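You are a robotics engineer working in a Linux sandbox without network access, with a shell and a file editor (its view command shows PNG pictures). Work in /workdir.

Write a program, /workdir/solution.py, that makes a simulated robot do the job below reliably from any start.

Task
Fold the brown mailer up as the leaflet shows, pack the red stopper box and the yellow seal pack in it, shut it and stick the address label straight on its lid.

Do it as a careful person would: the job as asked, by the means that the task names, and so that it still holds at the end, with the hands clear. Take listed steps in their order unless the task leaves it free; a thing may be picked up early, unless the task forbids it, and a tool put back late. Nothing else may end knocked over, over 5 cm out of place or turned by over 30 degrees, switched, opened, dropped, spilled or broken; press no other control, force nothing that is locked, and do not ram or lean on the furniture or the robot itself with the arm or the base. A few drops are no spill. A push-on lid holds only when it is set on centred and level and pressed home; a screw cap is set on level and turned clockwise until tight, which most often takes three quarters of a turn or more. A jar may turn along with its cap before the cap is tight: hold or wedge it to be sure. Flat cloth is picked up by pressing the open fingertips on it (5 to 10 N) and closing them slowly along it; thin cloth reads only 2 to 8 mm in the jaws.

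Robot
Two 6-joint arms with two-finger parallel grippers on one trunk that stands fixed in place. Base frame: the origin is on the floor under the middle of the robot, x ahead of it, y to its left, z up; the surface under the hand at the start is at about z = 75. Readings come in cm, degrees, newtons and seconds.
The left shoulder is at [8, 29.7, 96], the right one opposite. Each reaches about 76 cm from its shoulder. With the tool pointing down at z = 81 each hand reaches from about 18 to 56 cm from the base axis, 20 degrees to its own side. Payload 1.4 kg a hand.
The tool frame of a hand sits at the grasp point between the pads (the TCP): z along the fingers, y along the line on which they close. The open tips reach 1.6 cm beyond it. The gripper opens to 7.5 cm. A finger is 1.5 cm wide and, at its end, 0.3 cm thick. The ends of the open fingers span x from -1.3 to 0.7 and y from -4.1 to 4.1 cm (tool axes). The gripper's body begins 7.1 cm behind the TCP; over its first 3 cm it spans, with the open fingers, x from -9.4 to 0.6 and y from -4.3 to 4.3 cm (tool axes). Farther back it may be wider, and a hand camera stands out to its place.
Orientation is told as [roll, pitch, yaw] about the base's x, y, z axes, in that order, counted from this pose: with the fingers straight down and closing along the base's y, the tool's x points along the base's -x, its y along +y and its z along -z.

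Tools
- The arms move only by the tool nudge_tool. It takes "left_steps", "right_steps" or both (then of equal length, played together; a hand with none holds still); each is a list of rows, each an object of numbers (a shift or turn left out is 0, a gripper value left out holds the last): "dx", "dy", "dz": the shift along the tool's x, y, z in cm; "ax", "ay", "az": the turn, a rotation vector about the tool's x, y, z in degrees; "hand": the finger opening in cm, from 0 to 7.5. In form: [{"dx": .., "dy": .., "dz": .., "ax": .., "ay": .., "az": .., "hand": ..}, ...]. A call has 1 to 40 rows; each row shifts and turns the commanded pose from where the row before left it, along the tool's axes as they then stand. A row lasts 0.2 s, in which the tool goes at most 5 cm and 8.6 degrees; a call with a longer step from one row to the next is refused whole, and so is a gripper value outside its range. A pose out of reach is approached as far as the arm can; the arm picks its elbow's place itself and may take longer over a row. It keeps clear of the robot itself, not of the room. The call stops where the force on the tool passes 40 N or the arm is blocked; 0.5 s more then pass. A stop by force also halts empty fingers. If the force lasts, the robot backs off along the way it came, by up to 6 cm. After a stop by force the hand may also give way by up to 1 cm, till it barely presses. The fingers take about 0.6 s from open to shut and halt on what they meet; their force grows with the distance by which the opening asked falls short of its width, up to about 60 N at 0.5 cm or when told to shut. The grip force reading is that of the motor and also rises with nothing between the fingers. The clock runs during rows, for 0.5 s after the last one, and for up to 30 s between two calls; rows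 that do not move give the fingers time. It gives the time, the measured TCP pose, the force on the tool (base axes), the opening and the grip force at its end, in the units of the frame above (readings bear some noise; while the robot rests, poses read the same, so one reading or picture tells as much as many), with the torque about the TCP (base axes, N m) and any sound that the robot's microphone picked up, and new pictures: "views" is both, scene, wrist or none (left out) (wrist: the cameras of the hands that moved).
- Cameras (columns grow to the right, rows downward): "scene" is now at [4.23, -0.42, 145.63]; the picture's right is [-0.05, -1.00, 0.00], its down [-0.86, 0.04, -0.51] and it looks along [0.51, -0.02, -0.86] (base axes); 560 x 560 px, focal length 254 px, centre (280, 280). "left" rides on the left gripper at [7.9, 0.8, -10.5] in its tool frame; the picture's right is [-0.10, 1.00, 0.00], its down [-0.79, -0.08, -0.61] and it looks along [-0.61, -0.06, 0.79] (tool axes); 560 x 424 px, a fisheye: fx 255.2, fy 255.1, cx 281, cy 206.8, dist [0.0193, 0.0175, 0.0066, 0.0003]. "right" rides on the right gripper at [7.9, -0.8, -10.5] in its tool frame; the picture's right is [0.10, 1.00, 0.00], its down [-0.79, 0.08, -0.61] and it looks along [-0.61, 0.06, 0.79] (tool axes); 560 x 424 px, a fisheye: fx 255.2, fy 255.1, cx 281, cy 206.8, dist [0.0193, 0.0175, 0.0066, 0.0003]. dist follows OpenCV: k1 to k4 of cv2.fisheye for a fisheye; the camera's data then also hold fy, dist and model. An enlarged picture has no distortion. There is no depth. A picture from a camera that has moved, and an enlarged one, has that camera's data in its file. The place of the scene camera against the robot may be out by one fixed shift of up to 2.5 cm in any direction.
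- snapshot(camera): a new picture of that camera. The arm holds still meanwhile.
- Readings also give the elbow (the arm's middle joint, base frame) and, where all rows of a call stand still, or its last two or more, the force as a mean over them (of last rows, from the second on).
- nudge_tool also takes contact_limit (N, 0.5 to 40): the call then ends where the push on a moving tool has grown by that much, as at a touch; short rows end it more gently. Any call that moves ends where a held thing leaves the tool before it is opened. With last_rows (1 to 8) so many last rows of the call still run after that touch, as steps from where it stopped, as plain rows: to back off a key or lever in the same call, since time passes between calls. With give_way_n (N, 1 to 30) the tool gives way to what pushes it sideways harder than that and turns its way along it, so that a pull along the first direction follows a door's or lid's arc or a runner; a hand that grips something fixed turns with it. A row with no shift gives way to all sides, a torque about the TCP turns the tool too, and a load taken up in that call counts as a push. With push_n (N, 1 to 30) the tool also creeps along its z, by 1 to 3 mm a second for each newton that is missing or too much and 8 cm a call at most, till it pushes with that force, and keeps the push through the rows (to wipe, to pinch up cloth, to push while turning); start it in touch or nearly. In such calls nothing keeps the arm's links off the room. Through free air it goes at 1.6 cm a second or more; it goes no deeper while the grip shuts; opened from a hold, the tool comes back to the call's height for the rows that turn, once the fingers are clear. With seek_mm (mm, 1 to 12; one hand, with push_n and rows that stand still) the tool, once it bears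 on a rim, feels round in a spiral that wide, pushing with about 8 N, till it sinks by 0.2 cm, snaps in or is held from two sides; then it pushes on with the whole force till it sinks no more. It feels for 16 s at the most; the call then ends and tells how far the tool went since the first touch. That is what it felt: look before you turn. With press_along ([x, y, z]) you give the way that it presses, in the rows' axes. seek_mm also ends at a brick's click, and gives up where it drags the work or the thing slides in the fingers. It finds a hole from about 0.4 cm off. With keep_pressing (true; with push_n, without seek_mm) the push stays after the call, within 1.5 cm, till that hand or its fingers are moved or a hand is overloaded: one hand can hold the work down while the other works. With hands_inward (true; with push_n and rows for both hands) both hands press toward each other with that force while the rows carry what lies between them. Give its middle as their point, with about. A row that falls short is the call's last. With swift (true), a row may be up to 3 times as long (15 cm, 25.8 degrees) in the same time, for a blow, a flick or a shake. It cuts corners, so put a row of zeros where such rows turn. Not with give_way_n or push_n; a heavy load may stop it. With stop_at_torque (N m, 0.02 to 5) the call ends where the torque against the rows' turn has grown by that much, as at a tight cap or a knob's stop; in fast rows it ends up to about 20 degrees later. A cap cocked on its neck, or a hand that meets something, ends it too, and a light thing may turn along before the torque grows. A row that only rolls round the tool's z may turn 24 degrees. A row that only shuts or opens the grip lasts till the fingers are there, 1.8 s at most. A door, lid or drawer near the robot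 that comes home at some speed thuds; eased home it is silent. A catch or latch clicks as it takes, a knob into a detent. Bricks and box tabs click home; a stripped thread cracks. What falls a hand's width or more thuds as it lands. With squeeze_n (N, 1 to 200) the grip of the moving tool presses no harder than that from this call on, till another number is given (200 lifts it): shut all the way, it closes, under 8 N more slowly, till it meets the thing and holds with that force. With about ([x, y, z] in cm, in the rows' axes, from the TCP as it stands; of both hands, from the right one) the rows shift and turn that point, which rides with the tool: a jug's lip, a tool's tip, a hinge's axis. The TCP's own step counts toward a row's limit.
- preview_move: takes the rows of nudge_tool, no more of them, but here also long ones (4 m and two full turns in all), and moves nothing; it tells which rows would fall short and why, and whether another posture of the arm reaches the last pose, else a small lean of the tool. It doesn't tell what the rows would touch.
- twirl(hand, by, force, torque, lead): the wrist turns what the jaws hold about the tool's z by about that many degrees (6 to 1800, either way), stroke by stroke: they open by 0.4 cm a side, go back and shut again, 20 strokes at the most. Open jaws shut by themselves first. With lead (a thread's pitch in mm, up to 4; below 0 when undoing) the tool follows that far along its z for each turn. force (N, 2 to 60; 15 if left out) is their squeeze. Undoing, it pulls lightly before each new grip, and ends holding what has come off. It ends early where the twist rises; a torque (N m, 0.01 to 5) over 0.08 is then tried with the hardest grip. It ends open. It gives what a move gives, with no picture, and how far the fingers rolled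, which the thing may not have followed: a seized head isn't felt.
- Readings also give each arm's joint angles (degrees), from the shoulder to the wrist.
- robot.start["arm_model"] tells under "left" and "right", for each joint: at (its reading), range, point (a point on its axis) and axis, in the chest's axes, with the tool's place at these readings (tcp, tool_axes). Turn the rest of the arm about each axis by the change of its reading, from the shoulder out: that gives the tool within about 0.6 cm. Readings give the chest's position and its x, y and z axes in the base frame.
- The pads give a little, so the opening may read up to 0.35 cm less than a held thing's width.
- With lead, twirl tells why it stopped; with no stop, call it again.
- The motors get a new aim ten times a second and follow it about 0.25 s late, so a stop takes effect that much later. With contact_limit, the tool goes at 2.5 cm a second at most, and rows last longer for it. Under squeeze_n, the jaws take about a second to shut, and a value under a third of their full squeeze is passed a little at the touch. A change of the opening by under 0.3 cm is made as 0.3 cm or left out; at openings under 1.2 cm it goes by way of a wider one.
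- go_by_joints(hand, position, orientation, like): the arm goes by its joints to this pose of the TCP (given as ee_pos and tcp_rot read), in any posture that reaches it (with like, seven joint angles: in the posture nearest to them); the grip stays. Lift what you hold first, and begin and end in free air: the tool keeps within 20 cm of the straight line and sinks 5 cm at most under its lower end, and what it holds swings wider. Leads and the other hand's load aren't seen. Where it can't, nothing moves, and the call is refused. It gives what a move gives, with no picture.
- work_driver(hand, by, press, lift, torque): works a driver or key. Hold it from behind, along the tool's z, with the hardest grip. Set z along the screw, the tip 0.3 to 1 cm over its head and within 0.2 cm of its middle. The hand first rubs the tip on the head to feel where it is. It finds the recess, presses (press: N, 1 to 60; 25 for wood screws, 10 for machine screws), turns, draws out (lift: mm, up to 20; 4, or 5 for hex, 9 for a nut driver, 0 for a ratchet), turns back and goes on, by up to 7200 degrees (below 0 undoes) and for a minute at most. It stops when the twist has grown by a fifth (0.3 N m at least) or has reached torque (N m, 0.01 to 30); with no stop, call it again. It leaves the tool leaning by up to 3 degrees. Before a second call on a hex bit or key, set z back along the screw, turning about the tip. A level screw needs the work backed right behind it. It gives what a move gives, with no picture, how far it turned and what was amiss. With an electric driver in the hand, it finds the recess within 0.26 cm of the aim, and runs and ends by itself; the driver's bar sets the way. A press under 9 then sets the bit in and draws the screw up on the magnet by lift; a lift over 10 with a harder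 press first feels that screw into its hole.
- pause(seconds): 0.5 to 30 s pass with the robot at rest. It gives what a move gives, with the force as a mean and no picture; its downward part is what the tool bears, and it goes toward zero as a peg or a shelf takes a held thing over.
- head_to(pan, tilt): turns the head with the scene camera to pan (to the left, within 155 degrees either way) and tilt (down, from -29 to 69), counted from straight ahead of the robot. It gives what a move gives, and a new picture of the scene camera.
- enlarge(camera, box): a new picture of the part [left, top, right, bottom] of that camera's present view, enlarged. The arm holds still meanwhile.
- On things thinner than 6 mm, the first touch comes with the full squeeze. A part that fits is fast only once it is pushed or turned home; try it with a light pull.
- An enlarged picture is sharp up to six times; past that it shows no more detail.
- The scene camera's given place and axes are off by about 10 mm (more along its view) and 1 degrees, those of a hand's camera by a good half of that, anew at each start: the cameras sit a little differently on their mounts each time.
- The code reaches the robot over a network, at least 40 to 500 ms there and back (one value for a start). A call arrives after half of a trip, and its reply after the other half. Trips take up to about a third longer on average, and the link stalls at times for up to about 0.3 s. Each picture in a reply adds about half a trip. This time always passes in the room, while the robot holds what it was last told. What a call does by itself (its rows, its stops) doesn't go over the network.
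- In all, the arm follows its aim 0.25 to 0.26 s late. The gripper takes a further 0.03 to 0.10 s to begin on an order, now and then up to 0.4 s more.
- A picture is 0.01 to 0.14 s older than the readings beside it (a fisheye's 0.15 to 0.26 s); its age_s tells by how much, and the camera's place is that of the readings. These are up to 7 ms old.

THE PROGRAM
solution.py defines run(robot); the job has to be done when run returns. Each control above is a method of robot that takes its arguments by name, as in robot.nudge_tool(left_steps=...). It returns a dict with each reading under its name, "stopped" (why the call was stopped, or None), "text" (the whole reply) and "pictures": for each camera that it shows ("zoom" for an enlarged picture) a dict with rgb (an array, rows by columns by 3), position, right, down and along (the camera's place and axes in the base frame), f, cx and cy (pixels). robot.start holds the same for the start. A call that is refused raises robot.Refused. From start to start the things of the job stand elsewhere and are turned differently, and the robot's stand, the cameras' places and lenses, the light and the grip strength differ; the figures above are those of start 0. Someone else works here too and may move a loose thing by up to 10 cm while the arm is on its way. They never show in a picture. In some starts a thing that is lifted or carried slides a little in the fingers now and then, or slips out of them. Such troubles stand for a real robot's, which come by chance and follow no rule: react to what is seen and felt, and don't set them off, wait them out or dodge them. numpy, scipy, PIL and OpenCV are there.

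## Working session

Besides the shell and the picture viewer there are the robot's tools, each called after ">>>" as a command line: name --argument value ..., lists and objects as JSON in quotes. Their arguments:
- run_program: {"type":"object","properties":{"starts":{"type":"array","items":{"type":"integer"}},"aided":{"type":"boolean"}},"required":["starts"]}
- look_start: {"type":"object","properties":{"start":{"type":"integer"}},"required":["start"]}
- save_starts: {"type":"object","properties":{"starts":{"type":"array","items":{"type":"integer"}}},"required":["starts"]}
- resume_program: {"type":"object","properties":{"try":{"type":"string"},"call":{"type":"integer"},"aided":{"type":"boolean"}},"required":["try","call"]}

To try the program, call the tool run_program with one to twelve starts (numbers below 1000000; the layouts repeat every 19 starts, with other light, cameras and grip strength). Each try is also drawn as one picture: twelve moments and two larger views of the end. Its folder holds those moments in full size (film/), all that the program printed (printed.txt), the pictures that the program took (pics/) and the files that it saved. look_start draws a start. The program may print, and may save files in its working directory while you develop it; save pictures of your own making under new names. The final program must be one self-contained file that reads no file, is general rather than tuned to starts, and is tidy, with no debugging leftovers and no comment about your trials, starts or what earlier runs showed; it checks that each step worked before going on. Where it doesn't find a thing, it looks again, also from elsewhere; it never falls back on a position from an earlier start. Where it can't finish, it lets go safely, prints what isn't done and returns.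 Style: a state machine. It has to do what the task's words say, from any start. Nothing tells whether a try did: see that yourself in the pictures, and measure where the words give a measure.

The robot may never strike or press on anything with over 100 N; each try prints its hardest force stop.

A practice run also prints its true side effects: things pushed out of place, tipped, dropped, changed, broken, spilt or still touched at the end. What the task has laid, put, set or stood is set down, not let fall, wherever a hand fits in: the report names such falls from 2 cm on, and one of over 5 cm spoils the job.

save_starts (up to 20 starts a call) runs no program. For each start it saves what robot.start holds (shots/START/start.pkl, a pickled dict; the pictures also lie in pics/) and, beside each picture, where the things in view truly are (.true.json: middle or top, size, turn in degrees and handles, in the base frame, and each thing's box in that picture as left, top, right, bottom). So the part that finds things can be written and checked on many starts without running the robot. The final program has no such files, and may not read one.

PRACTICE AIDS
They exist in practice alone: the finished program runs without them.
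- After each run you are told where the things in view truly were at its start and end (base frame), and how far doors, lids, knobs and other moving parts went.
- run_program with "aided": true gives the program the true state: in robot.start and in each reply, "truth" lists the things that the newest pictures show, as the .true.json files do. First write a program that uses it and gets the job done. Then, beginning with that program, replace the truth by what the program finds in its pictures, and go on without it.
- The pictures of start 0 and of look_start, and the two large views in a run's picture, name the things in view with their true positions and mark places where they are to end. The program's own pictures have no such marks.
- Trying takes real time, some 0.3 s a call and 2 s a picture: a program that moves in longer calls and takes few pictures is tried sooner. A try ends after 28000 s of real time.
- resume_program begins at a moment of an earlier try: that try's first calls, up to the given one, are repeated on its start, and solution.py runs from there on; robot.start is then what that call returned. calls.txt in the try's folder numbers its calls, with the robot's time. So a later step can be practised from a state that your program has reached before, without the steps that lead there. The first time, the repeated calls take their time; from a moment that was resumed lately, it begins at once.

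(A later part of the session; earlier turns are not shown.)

```bash
cd /workdir; ls; ls dev; ls runs; wc -l dev/*.py
```

```text
dev
geo.py
kin.py
pics
runs
shots
solution.py
start0
blank.png
core.py
e1.py
e2.py
exp0.py
fitk.py
fp.py
mont.py
rect.py
t_kin.py
002_start16
003_start16
004_start16
005_start16
006_start16
008_start16
008_start35
008_start54
008_start73
009_start16
009_start35
009_start54
010_start16
010_start35
011_start16
011_start35
013_start14
013_start33
013_start52
  102 dev/core.py
   11 dev/e1.py
   45 dev/e2.py
   76 dev/exp0.py
   22 dev/fitk.py
    1 dev/fp.py
   18 dev/mont.py
   15 dev/rect.py
   11 dev/t_kin.py
  301 total
```

```bash
cd /workdir/dev; cat core.py exp0.py fp.py e2.py mont.py
```

```text
import numpy as np
import cv2
from scipy.spatial.transform import Rotation
from scipy.optimize import least_squares
from scipy import ndimage

SIDE = {"left": 1, "right": -1}
OTHER = {"left": "right", "right": "left"}
DOWN = np.diag([-1.0, 1.0, -1.0])
EX, EY, EZ = np.eye(3)


def vec(*a):
    return np.array(a, float)


def unit(v):
    return np.asarray(v, float) / np.linalg.norm(v)


def turn(axis, degrees):
    return Rotation.from_rotvec(np.asarray(axis, float) * np.radians(degrees)).as_matrix()


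def rotvec(R):
    return Rotation.from_matrix(R).as_rotvec(degrees=True)


def from_rotvec(v):
    return Rotation.from_rotvec(v, degrees=True).as_matrix()


def from_rpy(rpy):
    return Rotation.from_euler("xyz", rpy, degrees=True).as_matrix() @ DOWN


def to_rpy(R):
    return Rotation.from_matrix(R @ DOWN).as_euler("xyz", degrees=True)


def wrap(a):
    return (a + 180.0) % 360.0 - 180.0


def axes(z, x):
    """Tool axes with the fingers along z and the tool's x as near to x as can be."""
    z = unit(z)
    x = unit(np.asarray(x, float) - z * np.dot(x, z))
    return np.column_stack([x, np.cross(z, x), z])


JOINT_LOW = vec(-148, -88, 2, -88, 2, -118)
JOINT_HIGH = vec(173, 118, 175, 88, 178, 118)


def joints_for(hand, p, R):
    """Joint angles that put the TCP at p with axes R, and the least room (degrees) to a limit."""
    s = SIDE[hand]
    w = p - 16.63 * R[:, 2] - 4.4 * R[:, 0] - vec(6, 30 * s, 96)
    az = np.arctan2(w[1], w[0])
    radial, lateral = vec(np.cos(az), np.sin(az), 0), vec(-np.sin(az), np.cos(az), 0)
    z = R[:, 2]
    q6 = np.arccos(np.clip(-s * z @ lateral, -1, 1))
    pitch = np.arctan2(z @ radial, z[2]) % (2 * np.pi)
    x0 = radial * np.cos(pitch) - EZ * np.sin(pitch)
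    q7 = s * np.arctan2(-np.cross(x0, R[:, 0]) @ z, x0 @ R[:, 0])
    r, h = w @ radial - 2 - 7.4 * np.sin(pitch), w[2] - 7.4 * np.cos(pitch)
    upper, fore, bend = 26.4, np.hypot(24.5, 6), np.arctan2(6, 24.5)
    d = np.hypot(r, h)
    c = (d * d - upper ** 2 - fore ** 2) / (2 * upper * fore)
    elbow = np.arccos(np.clip(c, -1, 1))
    q2 = np.arctan2(r, h) - np.arctan2(fore * np.sin(elbow), upper + fore * np.cos(elbow))
    q4 = elbow + bend
    q = np.degrees([-s * az, q2, q4, pitch - q2 - q4, q6, q7])
    room = min((q - JOINT_LOW).min(), (JOINT_HIGH - q).min(), (upper + fore - d) * 10)
    return q, room


def chain(hand, q):
    """Points on and axes of the six joints, and the TCP's place and axes."""
    s = SIDE[hand]
    steps = (vec(6, 30 * s, 96), vec(2, 0, 0), vec(0, 0, 26.4), vec(-6, 0, 24.5), vec(0, 0, 7.4), vec(0, 0, 0))
    hinges = (-s * EZ, EY, EY, EY, -s * EX, EY)
    p, R, points, dirs = np.zeros(3), np.eye(3), [], []
    for step, hinge, angle in zip(steps, hinges, q):
        p = p + R @ step
        points.append(p)
        dirs.append(R @ hinge)
        R = R @ turn(hinge, angle)
    return np.array(points), np.array(dirs), p + R @ vec(4.4, -16.63 * s, 0), R @ axes(-s * EY, EX)


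STIFFNESS = vec(80, 80, 80, 10, 10, 10)


def pushing(hand, p, R, force, point):
    """The pose to ask for, so that the soft arm stands at (p, R) and pushes with force at point."""
    q, _ = joints_for(hand, p, R)
    points, dirs, p0, R0 = chain(hand, q)
    torque = np.cross(dirs, (point - points) / 100) @ force
    _, _, p1, R1 = chain(hand, q + np.degrees(torque / STIFFNESS))
    return p + p1 - p0, R1 @ R0.T @ R
import pickle,time
class Rig:
    def __init__(s,robot):
        s.robot=robot;s.now=robot.start;s.log=[]
        s.cmd={h:s.pose(h) for h in SIDE}
    def pose(s,h): return np.array(s.now[h+'_ee_pos']),from_rpy(s.now[h+'_tcp_rot'])
    def call(s,name,**k):
        t=time.time()
        s.now=getattr(s.robot,name)(**k)
        s.log.append((name,k,s.now,time.time()-t))
        return s.now
    def note(s,*a): print(*a,file=open('log.txt','a'))
    def save(s): pickle.dump(s.log,open('log.pkl','wb'))
    def move(s,goals,speed=3.0,spin=7.0,**opt):
        # goals: hand -> list of (p,R,opening)
        m=max(len(g) for g in goals.values());rows={h:[] for h in goals}
        for k in range(m):
            n=1
            for h,g in goals.items():
                if k<len(g):
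                    p,R=s.cmd[h];n=max(n,np.linalg.norm(g[k][0]-p)/speed,np.linalg.norm(rotvec(R.T@g[k][1]))/spin)
            n=int(np.ceil(n))
            for h,g in goals.items():
                p,R=s.cmd[h];p1,R1,o=g[k] if k<len(g) else (p,R,None)
                rv=rotvec(R.T@R1)/n
                for i in range(n):
                    d=R.T@(p1-p)/n
                    row=dict(zip(('dx','dy','dz','ax','ay','az'),map(float,np.r_[d,rv])))
                    if o is not None: row['hand']=float(o)
                    rows[h].append(row);R=R@from_rotvec(rv)
                s.cmd[h]=(np.array(p1,float),R1)
        N=len(next(iter(rows.values())))
        for i in range(0,N,40):
            r=s.call('nudge_tool',**{h+'_steps':v[i:i+40] for h,v in rows.items()},**opt)
            short=[v for k,v in r.items() if 'out of reach' in k]
            if r['stopped'] or short:
                print('STOPPED',len(s.log),r['stopped'],short)
                for h in goals: s.cmd[h]=s.pose(h)
                break
        for h in goals:
            p,R=s.pose(h)
            s.note(len(s.log),h,'t',r['time'],'at',np.round(p,2),'err',np.round(p-s.cmd[h][0],2),np.round(rotvec(R@s.cmd[h][1].T),1),'F',r[h+'_ft_force'],'o',r[h+'_opening'],'room',round(joints_for(h,p,R)[1]))
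        return r
    def zoom(s,p,size,cam='scene'):
        c=s.scene;d=np.array(p)-c['position']
        u=c['cx']+c['f']*(d@c['right'])/(d@c['along']);v=c['cy']+c['f']*(d@c['down'])/(d@c['along'])
        k=size/2*c['f']/(d@c['along'])
        return s.call('enlarge',camera='scene',box=[int(u-k),int(v-k),int(u-k)+int(2*k),int(v-k)+int(2*k)])
    def head(s,pan,tilt): s.scene=s.call('head_to',pan=pan,tilt=tilt)['pictures']['scene']
    def jpath(s,h,p,R,o=None,start=None):
        p0,R0=start or s.cmd[h]
        q0,_=joints_for(h,p0,R0);q1,room=joints_for(h,p,R)
        if room<1: print('NOT REACHABLE',h,p,np.round(q1))
        n=max(1,int(np.abs(q1-q0).max()/5))
        while True:
            out=[chain(h,q0+(q1-q0)*k/n)[2:] for k in range(n+1)]
            if all(np.linalg.norm(a[0]-b[0])<2.9 and np.linalg.norm(rotvec(a[1].T@b[1]))<6.9 for a,b in zip(out,out[1:])): break
            n+=1
        return [(a,b,o) for a,b in out[1:-1]]+[(np.array(p,float),R,o)]
    def truth(s):
        out=[]
        for t in s.now.get('truth',[]):
            n=t['name'].replace('brown mailer','').strip()
            if 'now' in t:
                if abs(t['now'])>0.5: out.append('%s %.0f'%(n,t['now']))
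            elif n=='': out.append('M %s %s %s'%(t['centre'],t['yaw'],t['tilt']))
        s.note('   T',len(s.log),'; '.join(out))
TIP=vec(0,0,1.6)
def at(tip,R,o=None,off=TIP): return (np.array(tip,float)-R@off,R,o)
def push(h,tip,R,F,o=None,off=TIP):
    p,R=pushing(h,np.array(tip,float)-R@off,R,np.array(F,float),np.array(tip,float));return p,R,o
def frame(g):
    th={t['name'].replace('brown mailer','').strip():t for t in g.now['truth']}
    m=th[''];a=m['yaw']+90
    return vec(*m['centre'][:2],75.0),turn(EZ,a)
def best(h,p,Rs): return max(Rs,key=lambda R:joints_for(h,p-R@TIP,R)[1])
FP= {249.3: 0, 235.1: 1, 271.9: 2, 221.0: 3, 253.5: 4, 250.4: 5}
def lift(g,h,H,out,L,face,lean,follow,Fr,Ft,angles,speed=0.6):
    ax=np.cross(out,EZ)   # panel turns about ax
    e=H+out*L
    if face=='edge': R0=axes(-EZ,-out);off=TIP+vec(.6,0,0);o=0
    else:
        R0=best(h,e,[turn(ax,-lean)@axes(-EZ,s*ax) for s in (1,-1)]);R0=turn(ax,lean)@R0
        s=np.sign(R0[:,1]@out);o=7.5 if face=='pad' else 0
        off=TIP+vec(0,s*3.75 if o else -s*.25,0)
    R0=turn(ax,-lean)@R0
    g.note('-----',h,face,L,'lean',lean,'follow',follow,Fr,Ft)
    g.move({h:g.jpath(h,*at(e+out*1.3+EZ*9,R0,o,off))+[at(e+out*1.3+EZ*1.2,R0,o,off)]})
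    g.move({h:[push(h,e+out*1.3-EZ*.12,R0,-3*EZ,o,off),push(h,e-EZ*.12,R0,-3*EZ-out*Fr,o,off)]},speed=0.5)
    a0=0
    for a in angles:
        W=[]
        for b in np.linspace(a0,a,4)[1:]:
            T=turn(ax,b);W.append(push(h,H+T@out*L+EZ*.4,turn(ax,b*follow)@R0,T@(-out*Fr+EZ*Ft),o,off))
        g.move({h:W},speed=speed);a0=a
        g.zoom(e,16);g.truth()
    T=turn(ax,a)
    g.move({h:[at(H+T@out*(L+1.5),R0,o,off),at(e+out*2+EZ*11,R0,o,off)]})
    g.zoom(e,16);g.truth()
def hold(g,h,c,R):
    g.move({h:g.jpath(h,*at(c+EZ*12,R,0))+[at(c+EZ*1.5,R,0)]})
    g.move({h:[push(h,c,R,-15*EZ,0)]},speed=0.6)
def run(robot):
    V=FP[robot.start['pictures']['scene']['f']]
    g=Rig(robot)
    g.head(0,65)
    c,M=frame(g);u,v=M[:,0],M[:,1]
    B=lambda a,b,z=0.12:c+M@vec(a,b,z)
    hold(g,'right',B(3,-7,.25),M@from_rpy([25,0,0]))
    if V==0:
        lift(g,'left',B(0,9.83),v,14.5,'edge',0,0,4,.7,(8,16,25))
        lift(g,'left',B(9,9.48),v,5.6,'outer',10,1,6,1,(20,40))
        lift(g,'left',B(-6.15,5),-u,7,'outer',10,1,8,2,(15,30,45))
    if V==1:
        lift(g,'left',B(0,9.83),v,14.5,'pad',3,0,4,.7,(8,16,25))
        lift(g,'left',B(9,9.48),v,5.6,'edge',0,0.7,6,1,(20,40))
        lift(g,'left',B(-6.15,5),-u,7,'pad',5,.7,8,2,(15,30,45))
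    if V==2:
        lift(g,'left',B(0,9.83),v,14.5,'outer',8,1,6,.7,(8,16,25))
        lift(g,'left',B(9,9.48),v,5.6,'pad',5,0.7,6,1,(20,40))
        lift(g,'left',B(-6.15,5),-u,7,'outer',0,.5,8,2,(15,30,45))
    g.save()
import sys,glob
from PIL import Image,ImageDraw
def mont(files,out='/tmp/a.png',cols=3,size=560):
    rows=(len(files)+cols-1)//cols
    ims=[Image.open(f).convert('RGB') for f in files]
    ims=[i.resize((size,int(size*i.height/i.width)),Image.LANCZOS) for i in ims]
    hh=max(i.height for i in ims)
    W=Image.new('RGB',(cols*size,rows*hh))
    for i,(f,im) in enumerate(zip(files,ims)):
        ImageDraw.Draw(im).text((3,3),f.split('/')[-1][:-4],fill=(255,255,0))
        W.paste(im,(i%cols*size,i//cols*hh))
    W.save(out)
if __name__=='__main__':
    run=sorted(glob.glob('/workdir/runs/%03d_*'%int(sys.argv[1])))[0]
    f=sorted(glob.glob(run+'/pics/*%s.png'%sys.argv[2]))
    print(len(f))
    f=eval('f[%s]'%sys.argv[3]) if ',' not in sys.argv[3] else [f[i] for i in eval(sys.argv[3])]
    mont(f,cols=int(sys.argv[4]) if len(sys.argv)>4 else 3,size=int(sys.argv[5]) if len(sys.argv)>5 else 560)
```

View /workdir/start0/pics/000_scene.png

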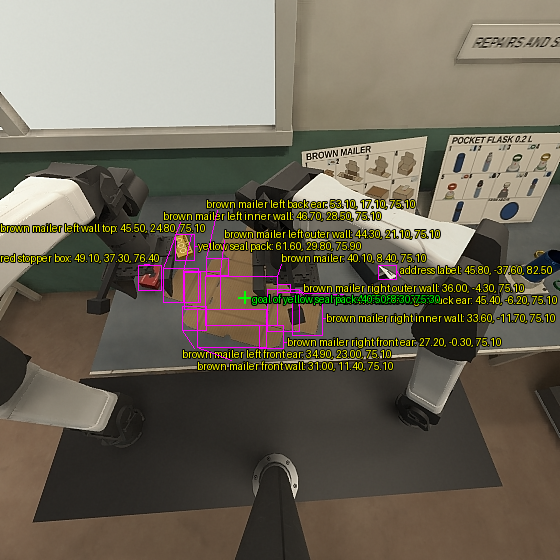

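View /workdir/dev/blank.png

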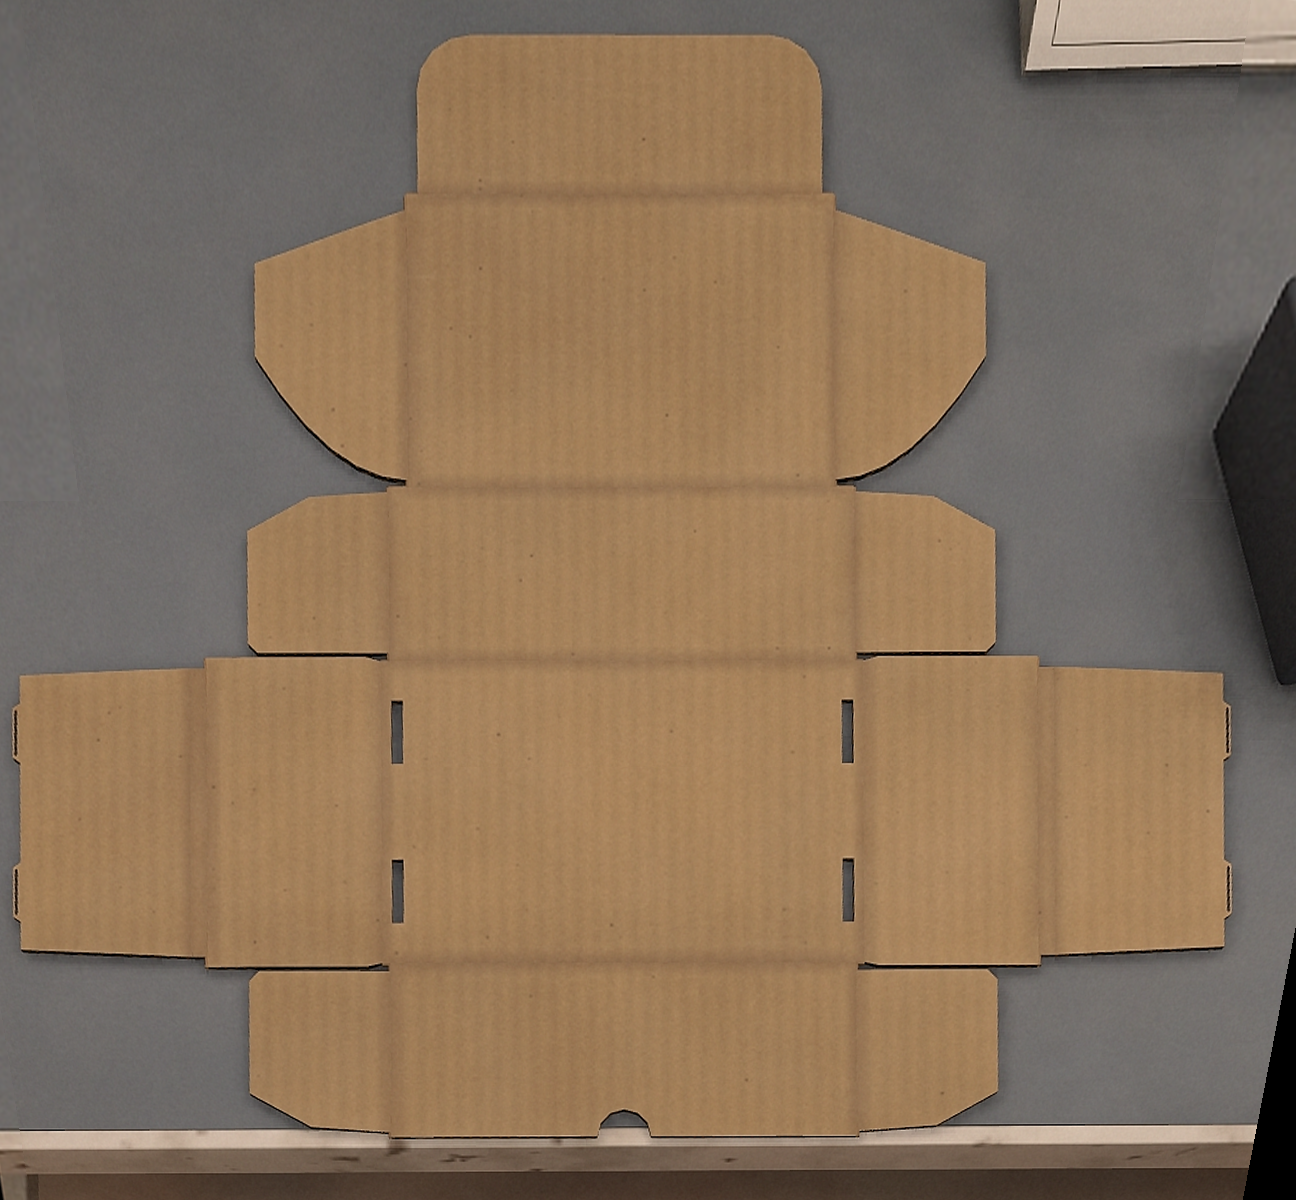

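```bash
cd /workdir; ls pics | head -30; ls runs/002_start16/pics runs/003_start16/pics | head -60; cat runs/013_start33/log.txt; python3 -c "
import json,glob
for s in range(19):
    f=glob.glob('shots/%d/pics/*scene.true.json'%s)
    t=json.load(open(f[0]))
    t=t if isinstance(t,list) else t.get('things',t)
    print(s,[(x['name'][:9],x.get('centre',x.get('top'))[:2],x.get('yaw')) for x in t if x['name'] in ('brown mailer','red stopper box','yellow seal pack','address label')])
"
```

```text
runs/002_start16/pics:
000_left.json
000_left.png
000_right.json
000_right.png
000_scene.json
000_scene.png
003_scene.json
003_scene.png
004_zoom.json
004_zoom.png
005_scene.json
005_scene.png
006_zoom.json
006_zoom.png
007_zoom.json
007_zoom.png
008_zoom.json
008_zoom.png
009_zoom.json
009_zoom.png
010_zoom.json
010_zoom.png

runs/003_start16/pics:
000_left.json
000_left.png
000_right.json
000_right.png
000_scene.json
000_scene.png
002_scene.json
002_scene.png
003_zoom.json
003_zoom.png
004_scene.json
004_scene.png
005_zoom.json
005_zoom.png
006_zoom.json
006_zoom.png
007_zoom.json
007_zoom.png
008_zoom.json
008_zoom.png
009_zoom.json
009_zoom.png
010_zoom.json
010_zoom.png
2 right t 4.5 at [31.79 -8.34 78.38] err [0.15 0.04 0.18] [-0.2 -0.3  0.1] F [-0.2, 0.0, 0.7] o 0.0 room 50
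3 right t 7.3 at [31.09 -9.27 76.79] err [1.55 2.41 3.24] [ 7.1 -2.  -0. ] F [-1.4, -3.0, 18.7] o 0.0 room 49
----- left pad 14.5 lean 3 follow 0 4 0.7
4 left t 9.6 at [32.37 21.43 78.35] err [0.09 0.02 0.24] [ 0.1 -0.1  0. ] F [-0.4, -0.7, 0.3] o 7.5 room 54
5 left t 12.4 at [32.18 19.99 76.87] err [0.03 1.71 0.22] [ 3.8 -0.1 -0.3] F [-0.7, 3.7, 3.2] o 7.5 room 53
6 left t 14.4 at [32.17 19.82 79.14] err [-0.02  1.63 -0.42] [ 3.9  0.  -0.3] F [1.1, 2.7, -0.2] o 7.5 room 54
   T 7 M [29.6, -0.4, 75.1] -97.0 0; left inner wall 4; left wall top 4; left outer wall 5
8 left t 16.5 at [32.12 19.33 81.05] err [-0.01  1.57 -0.42] [ 3.8  0.  -0.3] F [0.5, 3.3, -1.3] o 7.5 room 50
   T 9 M [29.6, -0.4, 75.1] -97.0 0; left inner wall 8; left wall top 8; left outer wall 8
10 left t 18.5 at [32.01 17.43 83.23] err [-0.03  0.44 -0.28] [ 0.8  0.2 -0.1] F [-0.2, -0.4, -1.0] o 7.5 room 46
   T 11 M [29.6, -0.4, 75.1] -97.0 0; left outer wall 1
12 left t 20.2 at [32.22 21.95 87.67] err [-0.14 -0.15 -0.24] [-0.   0.5  0. ] F [1.2, -0.1, -0.5] o 7.5 room 35
   T 13 M [29.6, -0.4, 75.1] -97.0 0; left outer wall 1
----- left edge 5.6 lean 0 follow 0.7 6 1
14 left t 25.2 at [40.76 15.46 78.16] err [0.16 0.1  0.24] [-0.2 -0.3  0.1] F [0.4, -0.3, 1.1] o 0.0 room 19
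15 left t 28.6 at [39.96 13.71 76.56] err [ 0.11  2.13 -0.14] [3.7 0.  1.6] F [-0.1, 6.0, 2.2] o 0.0 room 17
16 left t 30.5 at [40.39 10.26 79.35] err [ 0.01  0.15 -0.03] [-0.1 -0.2 -0.2] F [0.6, 0.6, -0.6] o 0.0 room 9
   T 17 M [29.6, -0.4, 75.1] -97.0 0; left outer wall 1
18 left t 31.9 at [40.12  9.21 80.17] err [-0.04  0.3   0.08] [-1.2  0.5 -0.4] F [-1.1, 2.4, 0.5] o 0.0 room 1
   T 19 M [29.6, -0.4, 75.1] -97.0 0; left outer wall 1
20 left t 34.1 at [40.62 16.34 87.18] err [-0.07  0.29 -0.54] [-0.4  0.5 -0.4] F [0.1, -0.7, -0.4] o 0.0 room 21
   T 21 M [29.6, -0.4, 75.1] -97.0 0; left outer wall 1
----- left pad 7 lean 5 follow 0.7 8 2
22 left t 40.1 at [20.92  7.16 86.16] err [0. 0. 0.] [0. 0. 0.] F [0.5, -0.2, 0.4] o 7.49 room 41
23 left t 41.1 at [20.92  7.   85.73] err [0. 0. 0.] [0. 0. 0.] F [1.4, -0.3, 1.2] o 7.49 room 43
24 left t 44.0 at [23.67  4.67 81.17] err [0. 0. 0.] [0. 0. 0.] F [0.2, 0.6, 0.4] o 7.49 room 55
   T 25 M [29.6, -0.4, 75.2] -97.0 0; left outer wall 1
26 left t 46.4 at [26.91  3.37 79.12] err [-0.02  0.02 -0.06] [ 0.2 -0.7 -0.2] F [-1.8, 1.5, 1.0] o 7.49 room 47
   T 27 M [29.6, -0.4, 75.1] -97.0 0; left outer wall 1
28 left t 47.9 at [27.94  3.49 78.68] err [-0.03  0.07 -0.04] [ 0.2 -0.6 -0.4] F [-3.0, 1.5, 0.9] o 7.49 room 35
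   T 29 M [29.6, -0.4, 75.1] -97.0 0; left outer wall 1
30 left t 49.4 at [22.92  5.38 81.94] err [0. 0. 0.] [0. 0. 0.] F [1.5, -3.0, -0.4] o 7.49 room 47
   T 31 M [29.6, -0.4, 75.1] -97.0 0; left outer wall 1
0 [('brown mai', [40.1, 8.4], -108.0), ('red stopp', [49.1, 37.3], -15.0), ('yellow se', [61.6, 29.8], -156.0), ('address l', [45.8, -37.6], -66.0)]
1 [('brown mai', [42.8, 10.3], -58.0), ('red stopp', [39.3, 44.2], 102.0), ('yellow se', [56.3, 44.5], 173.0), ('address l', [57.1, -29.1], -114.0)]
2 [('brown mai', [41.4, 2.8], -109.0), ('red stopp', [23.8, 29.3], -47.0), ('yellow se', [39.1, 32.8], -15.0), ('address l', [33.8, -35.4], -60.0)]
3 [('brown mai', [44.3, 1.6], 158.0), ('red stopp', [55.6, 21.3], -169.0), ('yellow se', [39.7, 36.7], 28.0), ('address l', [55.5, -36.0], -112.0)]
4 [('brown mai', [43.2, 5.2], -97.0), ('red stopp', [40.1, 37.0], -24.0), ('yellow se', [55.2, 39.0], 68.0), ('address l', [57.6, -19.5], -125.0)]
5 [('brown mai', [26.0, -8.1], -108.0), ('red stopp', [47.2, 12.9], -14.0), ('yellow se', [35.5, 28.3], -163.0), ('address l', [40.5, -40.8], -73.0)]
6 [('brown mai', [38.5, 2.6], -85.0), ('red stopp', [20.7, 21.5], 98.0), ('yellow se', [52.5, 33.0], 44.0), ('address l', [51.2, -23.1], -101.0)]
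7 [('brown mai', [35.5, -0.3], -110.0), ('red stopp', [31.4, 26.4], -50.0), ('yellow se', [64.3, 23.8], 73.0), ('address l', [50.8, -41.9], -82.0)]
8 [('brown mai', [43.3, -5.8], -43.0), ('red stopp', [46.4, 30.1], -48.0), ('yellow se', [63.4, 29.9], -147.0), ('address l', [45.5, -36.3], -79.0)]
9 [('brown mai', [35.9, -0.1], -85.0), ('red stopp', [49.5, 30.2], 166.0), ('yellow se', [71.4, 25.8], 138.0), ('address l', [41.0, -39.5], -91.0)]
10 [('brown mai', [37.4, -9.9], -82.0), ('red stopp', [47.5, 13.5], 151.0), ('yellow se', [43.4, 25.2], 5.0), ('address l', [46.9, -43.0], -115.0)]
11 [('brown mai', [33.3, 12.1], -96.0), ('red stopp', [69.1, 27.0], -125.0), ('yellow se', [51.8, 33.5], 13.0), ('address l', [38.4, -38.3], -67.0)]
12 [('brown mai', [43.9, -4.7], 141.0), ('red stopp', [39.8, 24.2], 167.0), ('yellow se', [62.0, 17.2], -81.0), ('address l', [50.8, -35.2], -81.0)]
13 [('brown mai', [26.3, -0.2], -84.0), ('red stopp', [43.3, 37.6], 179.0), ('yellow se', [24.1, 38.3], 120.0), ('address l', [48.8, -22.5], -100.0)]
14 [('brown mai', [29.6, -0.4], -97.0), ('red stopp', [35.9, 31.1], 163.0), ('yellow se', [49.7, 22.2], 112.0), ('address l', [53.0, -27.5], -96.0)]
15 [('brown mai', [39.4, 16.7], -61.0), ('red stopp', [24.4, 46.2], 148.0), ('yellow se', [50.8, 46.7], -82.0), ('address l', [36.4, -29.4], -95.0)]
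16 [('brown mai', [43.1, -3.4], -90.0), ('red stopp', [47.7, 32.6], -5.0), ('yellow se', [66.2, 35.9], 152.0), ('address l', [50.5, -35.8], -76.0)]
17 [('brown mai', [41.4, -2.8], -81.0), ('red stopp', [53.2, 23.1], -175.0), ('yellow se', [75.7, 12.2], -44.0), ('address l', [59.4, -33.2], -107.0)]
18 [('brown mai', [41.5, -6.9], -79.0), ('red stopp', [58.0, 17.6], -168.0), ('yellow se', [47.1, 26.1], -67.0), ('address l', [41.7, -41.3], -105.0)]
```

```bash
cd /workdir; python3 dev/mont.py 2 zoom : 3 520; python3 -c "
import json,glob
f=glob.glob('shots/14/pics/*scene.true.json')
t=json.load(open(f[0]))
t=t if isinstance(t,list) else t.get('things',t)
for x in t: print(x)
"
```

```text
6
{'name': 'brown mailer', 'centre': [29.6, -0.4, 75.1], 'size': [19.6, 12.3, 0.3], 'yaw': -97.0, 'tilt': 0, 'foot_top_z': [75.0, 75.3], 'box': [262, 282, 333, 331]}
{'name': 'red stopper box', 'centre': [35.9, 31.1, 76.4], 'size': [7.5, 5.6, 2.8], 'yaw': 163.0, 'tilt': 0, 'foot_top_z': [75.0, 77.8], 'box': [183, 266, 213, 295]}
{'name': 'brown mailer inside', 'top': [29.9, -0.5, 75.3], 'size': [15.2, 9.6], 'yaw': -97.0}
{'name': 'yellow seal pack', 'centre': [49.7, 22.2, 75.9], 'size': [9.5, 5.2, 1.8], 'yaw': 112.0, 'tilt': 0, 'foot_top_z': [75.0, 76.8], 'box': [217, 234, 249, 257]}
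{'name': 'address label', 'centre': [53.0, -27.5, 82.5], 'size': [6.0, 8.5, 0.0], 'yaw': -96.0, 'tilt': 0, 'foot_top_z': [82.4, 82.6], 'box': [385, 218, 399, 242]}
{'name': 'brown mailer left inner wall', 'centre': [32.2, 20.5, 75.1], 'handles': [[32.5, 23.2, 75.1]], 'moves': 'turns', 'axis': [0.99, -0.13, 0.0], 'pivot': [31.8, 17.0, 75.1], 'now': 0.0, 'shut_open': [90.0, 0.0], 'box': [215, 276, 246, 314]}
{'name': 'brown mailer right outer wall', 'centre': [27.9, -13.7, 75.1], 'moves': 'turns', 'axis': [-0.99, 0.13, 0.0], 'pivot': [28.3, -10.2, 75.1], 'now': 0.0, 'shut_open': [90.0, 0.0], 'box': [329, 291, 356, 335]}
{'name': 'brown mailer left wall top', 'centre': [31.7, 16.7, 75.1], 'moves': 'turns', 'axis': [0.99, -0.13, 0.0], 'pivot': [31.7, 16.4, 75.1], 'now': 0.0, 'shut_open': [90.0, 0.0], 'box': [237, 279, 248, 314]}
{'name': 'brown mailer right back ear', 'centre': [37.5, -13.8, 75.1], 'handles': [[36.8, -15.9, 75.1]], 'moves': 'turns', 'axis': [-0.99, 0.13, 0.0], 'pivot': [38.1, -11.1, 75.1], 'now': 0.0, 'shut_open': [90.0, 0.0], 'box': [332, 272, 352, 293]}
{'name': 'brown mailer right wall top', 'centre': [27.4, -17.6, 75.1], 'moves': 'turns', 'axis': [-0.99, 0.13, 0.0], 'pivot': [27.4, -17.2, 75.1], 'now': 0.0, 'shut_open': [90.0, 0.0], 'box': [354, 296, 358, 334]}
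{'name': 'brown mailer left outer wall', 'centre': [31.2, 12.8, 75.1], 'moves': 'turns', 'axis': [0.99, -0.13, 0.0], 'pivot': [30.8, 9.3, 75.1], 'now': 0.0, 'shut_open': [90.0, 0.0], 'box': [238, 278, 270, 319]}
{'name': 'brown mailer left back ear', 'centre': [40.6, 10.5, 75.1], 'handles': [[40.5, 12.7, 75.1]], 'moves': 'turns', 'axis': [0.99, -0.13, 0.0], 'pivot': [40.4, 7.7, 75.1], 'now': 0.0, 'shut_open': [90.0, 0.0], 'box': [254, 262, 275, 281]}
{'name': 'brown mailer right inner wall', 'centre': [26.9, -21.4, 75.1], 'handles': [[26.6, -24.1, 75.1]], 'moves': 'turns', 'axis': [-0.99, 0.13, 0.0], 'pivot': [27.3, -17.9, 75.1], 'now': 0.0, 'shut_open': [90.0, 0.0], 'box': [356, 296, 383, 337]}
{'name': 'brown mailer right front ear', 'centre': [18.5, -11.4, 75.1], 'handles': [[18.6, -13.6, 75.1]], 'moves': 'turns', 'axis': [-0.99, 0.13, 0.0], 'pivot': [18.7, -8.6, 75.1], 'now': -0.0, 'shut_open': [90.0, 0.0], 'box': [326, 331, 348, 344]}
{'name': 'brown mailer back wall', 'centre': [39.2, -1.7, 75.1], 'moves': 'turns', 'axis': [-0.13, -0.99, 0.0], 'pivot': [35.7, -1.2, 75.1], 'now': -0.0, 'shut_open': [90.0, 0.0], 'box': [271, 262, 334, 291]}
{'name': 'brown mailer left front ear', 'centre': [21.6, 12.9, 75.1], 'handles': [[22.3, 15.0, 75.1]], 'moves': 'turns', 'axis': [0.99, -0.13, 0.0], 'pivot': [21.0, 10.2, 75.1], 'now': -0.0, 'shut_open': [90.0, 0.0], 'box': [240, 317, 263, 339]}
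```

View /tmp/a.png

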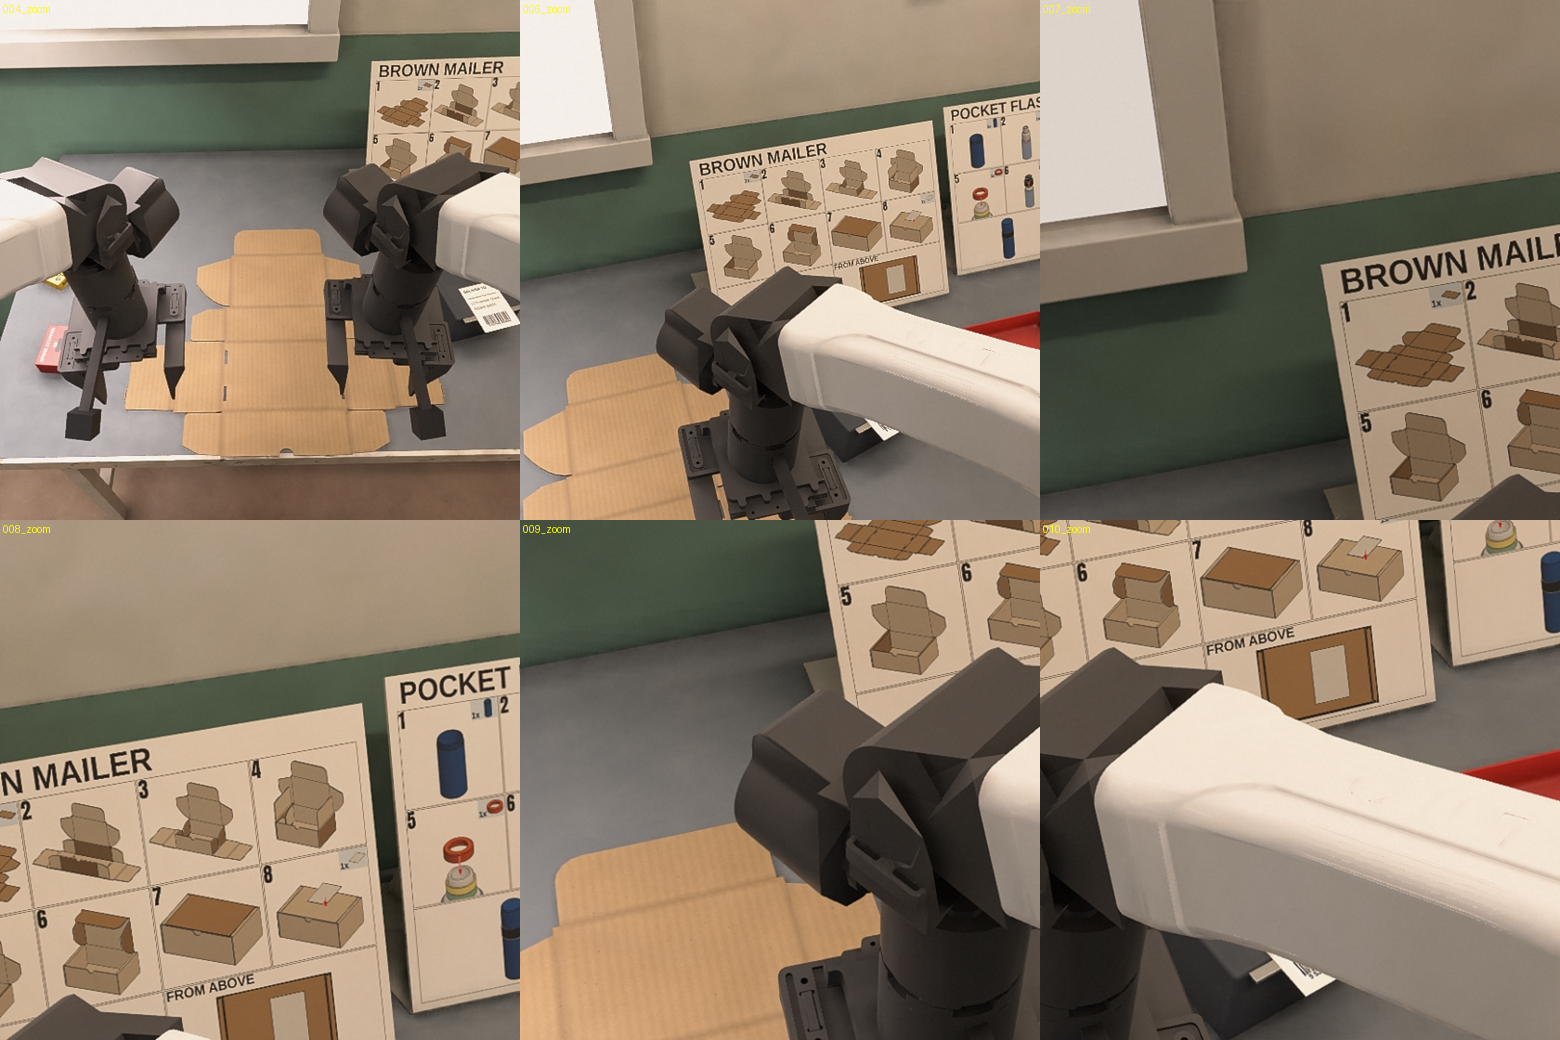

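>>> save_starts --starts '[28,47,66,85,104,123,142]'

```text
shots/28: start.pkl, pics/000_scene.true.json, pics/000_right.true.json, pics/000_left.true.json
shots/47: start.pkl, pics/000_scene.true.json, pics/000_right.true.json, pics/000_left.true.json
shots/66: start.pkl, pics/000_scene.true.json, pics/000_right.true.json, pics/000_left.true.json
shots/85: start.pkl, pics/000_scene.true.json, pics/000_right.true.json, pics/000_left.true.json
shots/104: start.pkl, pics/000_scene.true.json, pics/000_right.true.json, pics/000_left.true.json
shots/123: start.pkl, pics/000_scene.true.json, pics/000_right.true.json, pics/000_left.true.json
shots/142: start.pkl, pics/000_scene.true.json, pics/000_right.true.json, pics/000_left.true.json
```

```bash
cd /workdir; python3 -c "
import pickle
FP={}
for i,s in enumerate([9,28,47,66,85,104,123,142]):
    st=pickle.load(open('shots/%d/start.pkl'%s,'rb'))
    FP[st['pictures']['scene']['f']]=i
    print(s,st['left_ee_pos'],st['right_ee_pos'])
print(FP)
open('dev/fp.py','w').write('FP='+repr(FP)+'\n')
"; MUJOCO_GL=osmesa python3 -c "
import mujoco
m=mujoco.MjModel.from_xml_string('<mujoco/>')
r=mujoco.Renderer(m,100,100);print('ok')" 2>&1 | tail -1; MUJOCO_GL=egl python3 -c "
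import mujoco
m=mujoco.MjModel.from_xml_string('<mujoco/>')
r=mujoco.Renderer(m,100,100);print('ok')" 2>&1 | tail -1
```

```text
9 [25.25, 47.59, 96.39] [32.25, -8.71, 96.42]
28 [25.29, 47.7, 101.5] [31.01, -12.46, 96.45]
47 [33.79, 20.66, 96.47] [32.29, -8.43, 96.38]
66 [25.2, 47.54, 100.08] [25.94, -8.13, 98.93]
85 [31.07, 12.43, 96.53] [30.87, -12.7, 96.46]
104 [33.86, 20.27, 96.5] [31.66, -10.24, 96.44]
123 [25.21, 47.56, 101.79] [30.45, -13.44, 96.43]
142 [34.65, 18.93, 96.48] [31.66, -10.25, 96.44]
{220.8: 0, 280.3: 1, 209.7: 2, 210.2: 3, 252.5: 4, 210.1: 5, 275.5: 6, 212.2: 7}
AttributeError: 'NoneType' object has no attribute 'glGetError'
AttributeError: 'NoneType' object has no attribute 'eglQueryString'
```

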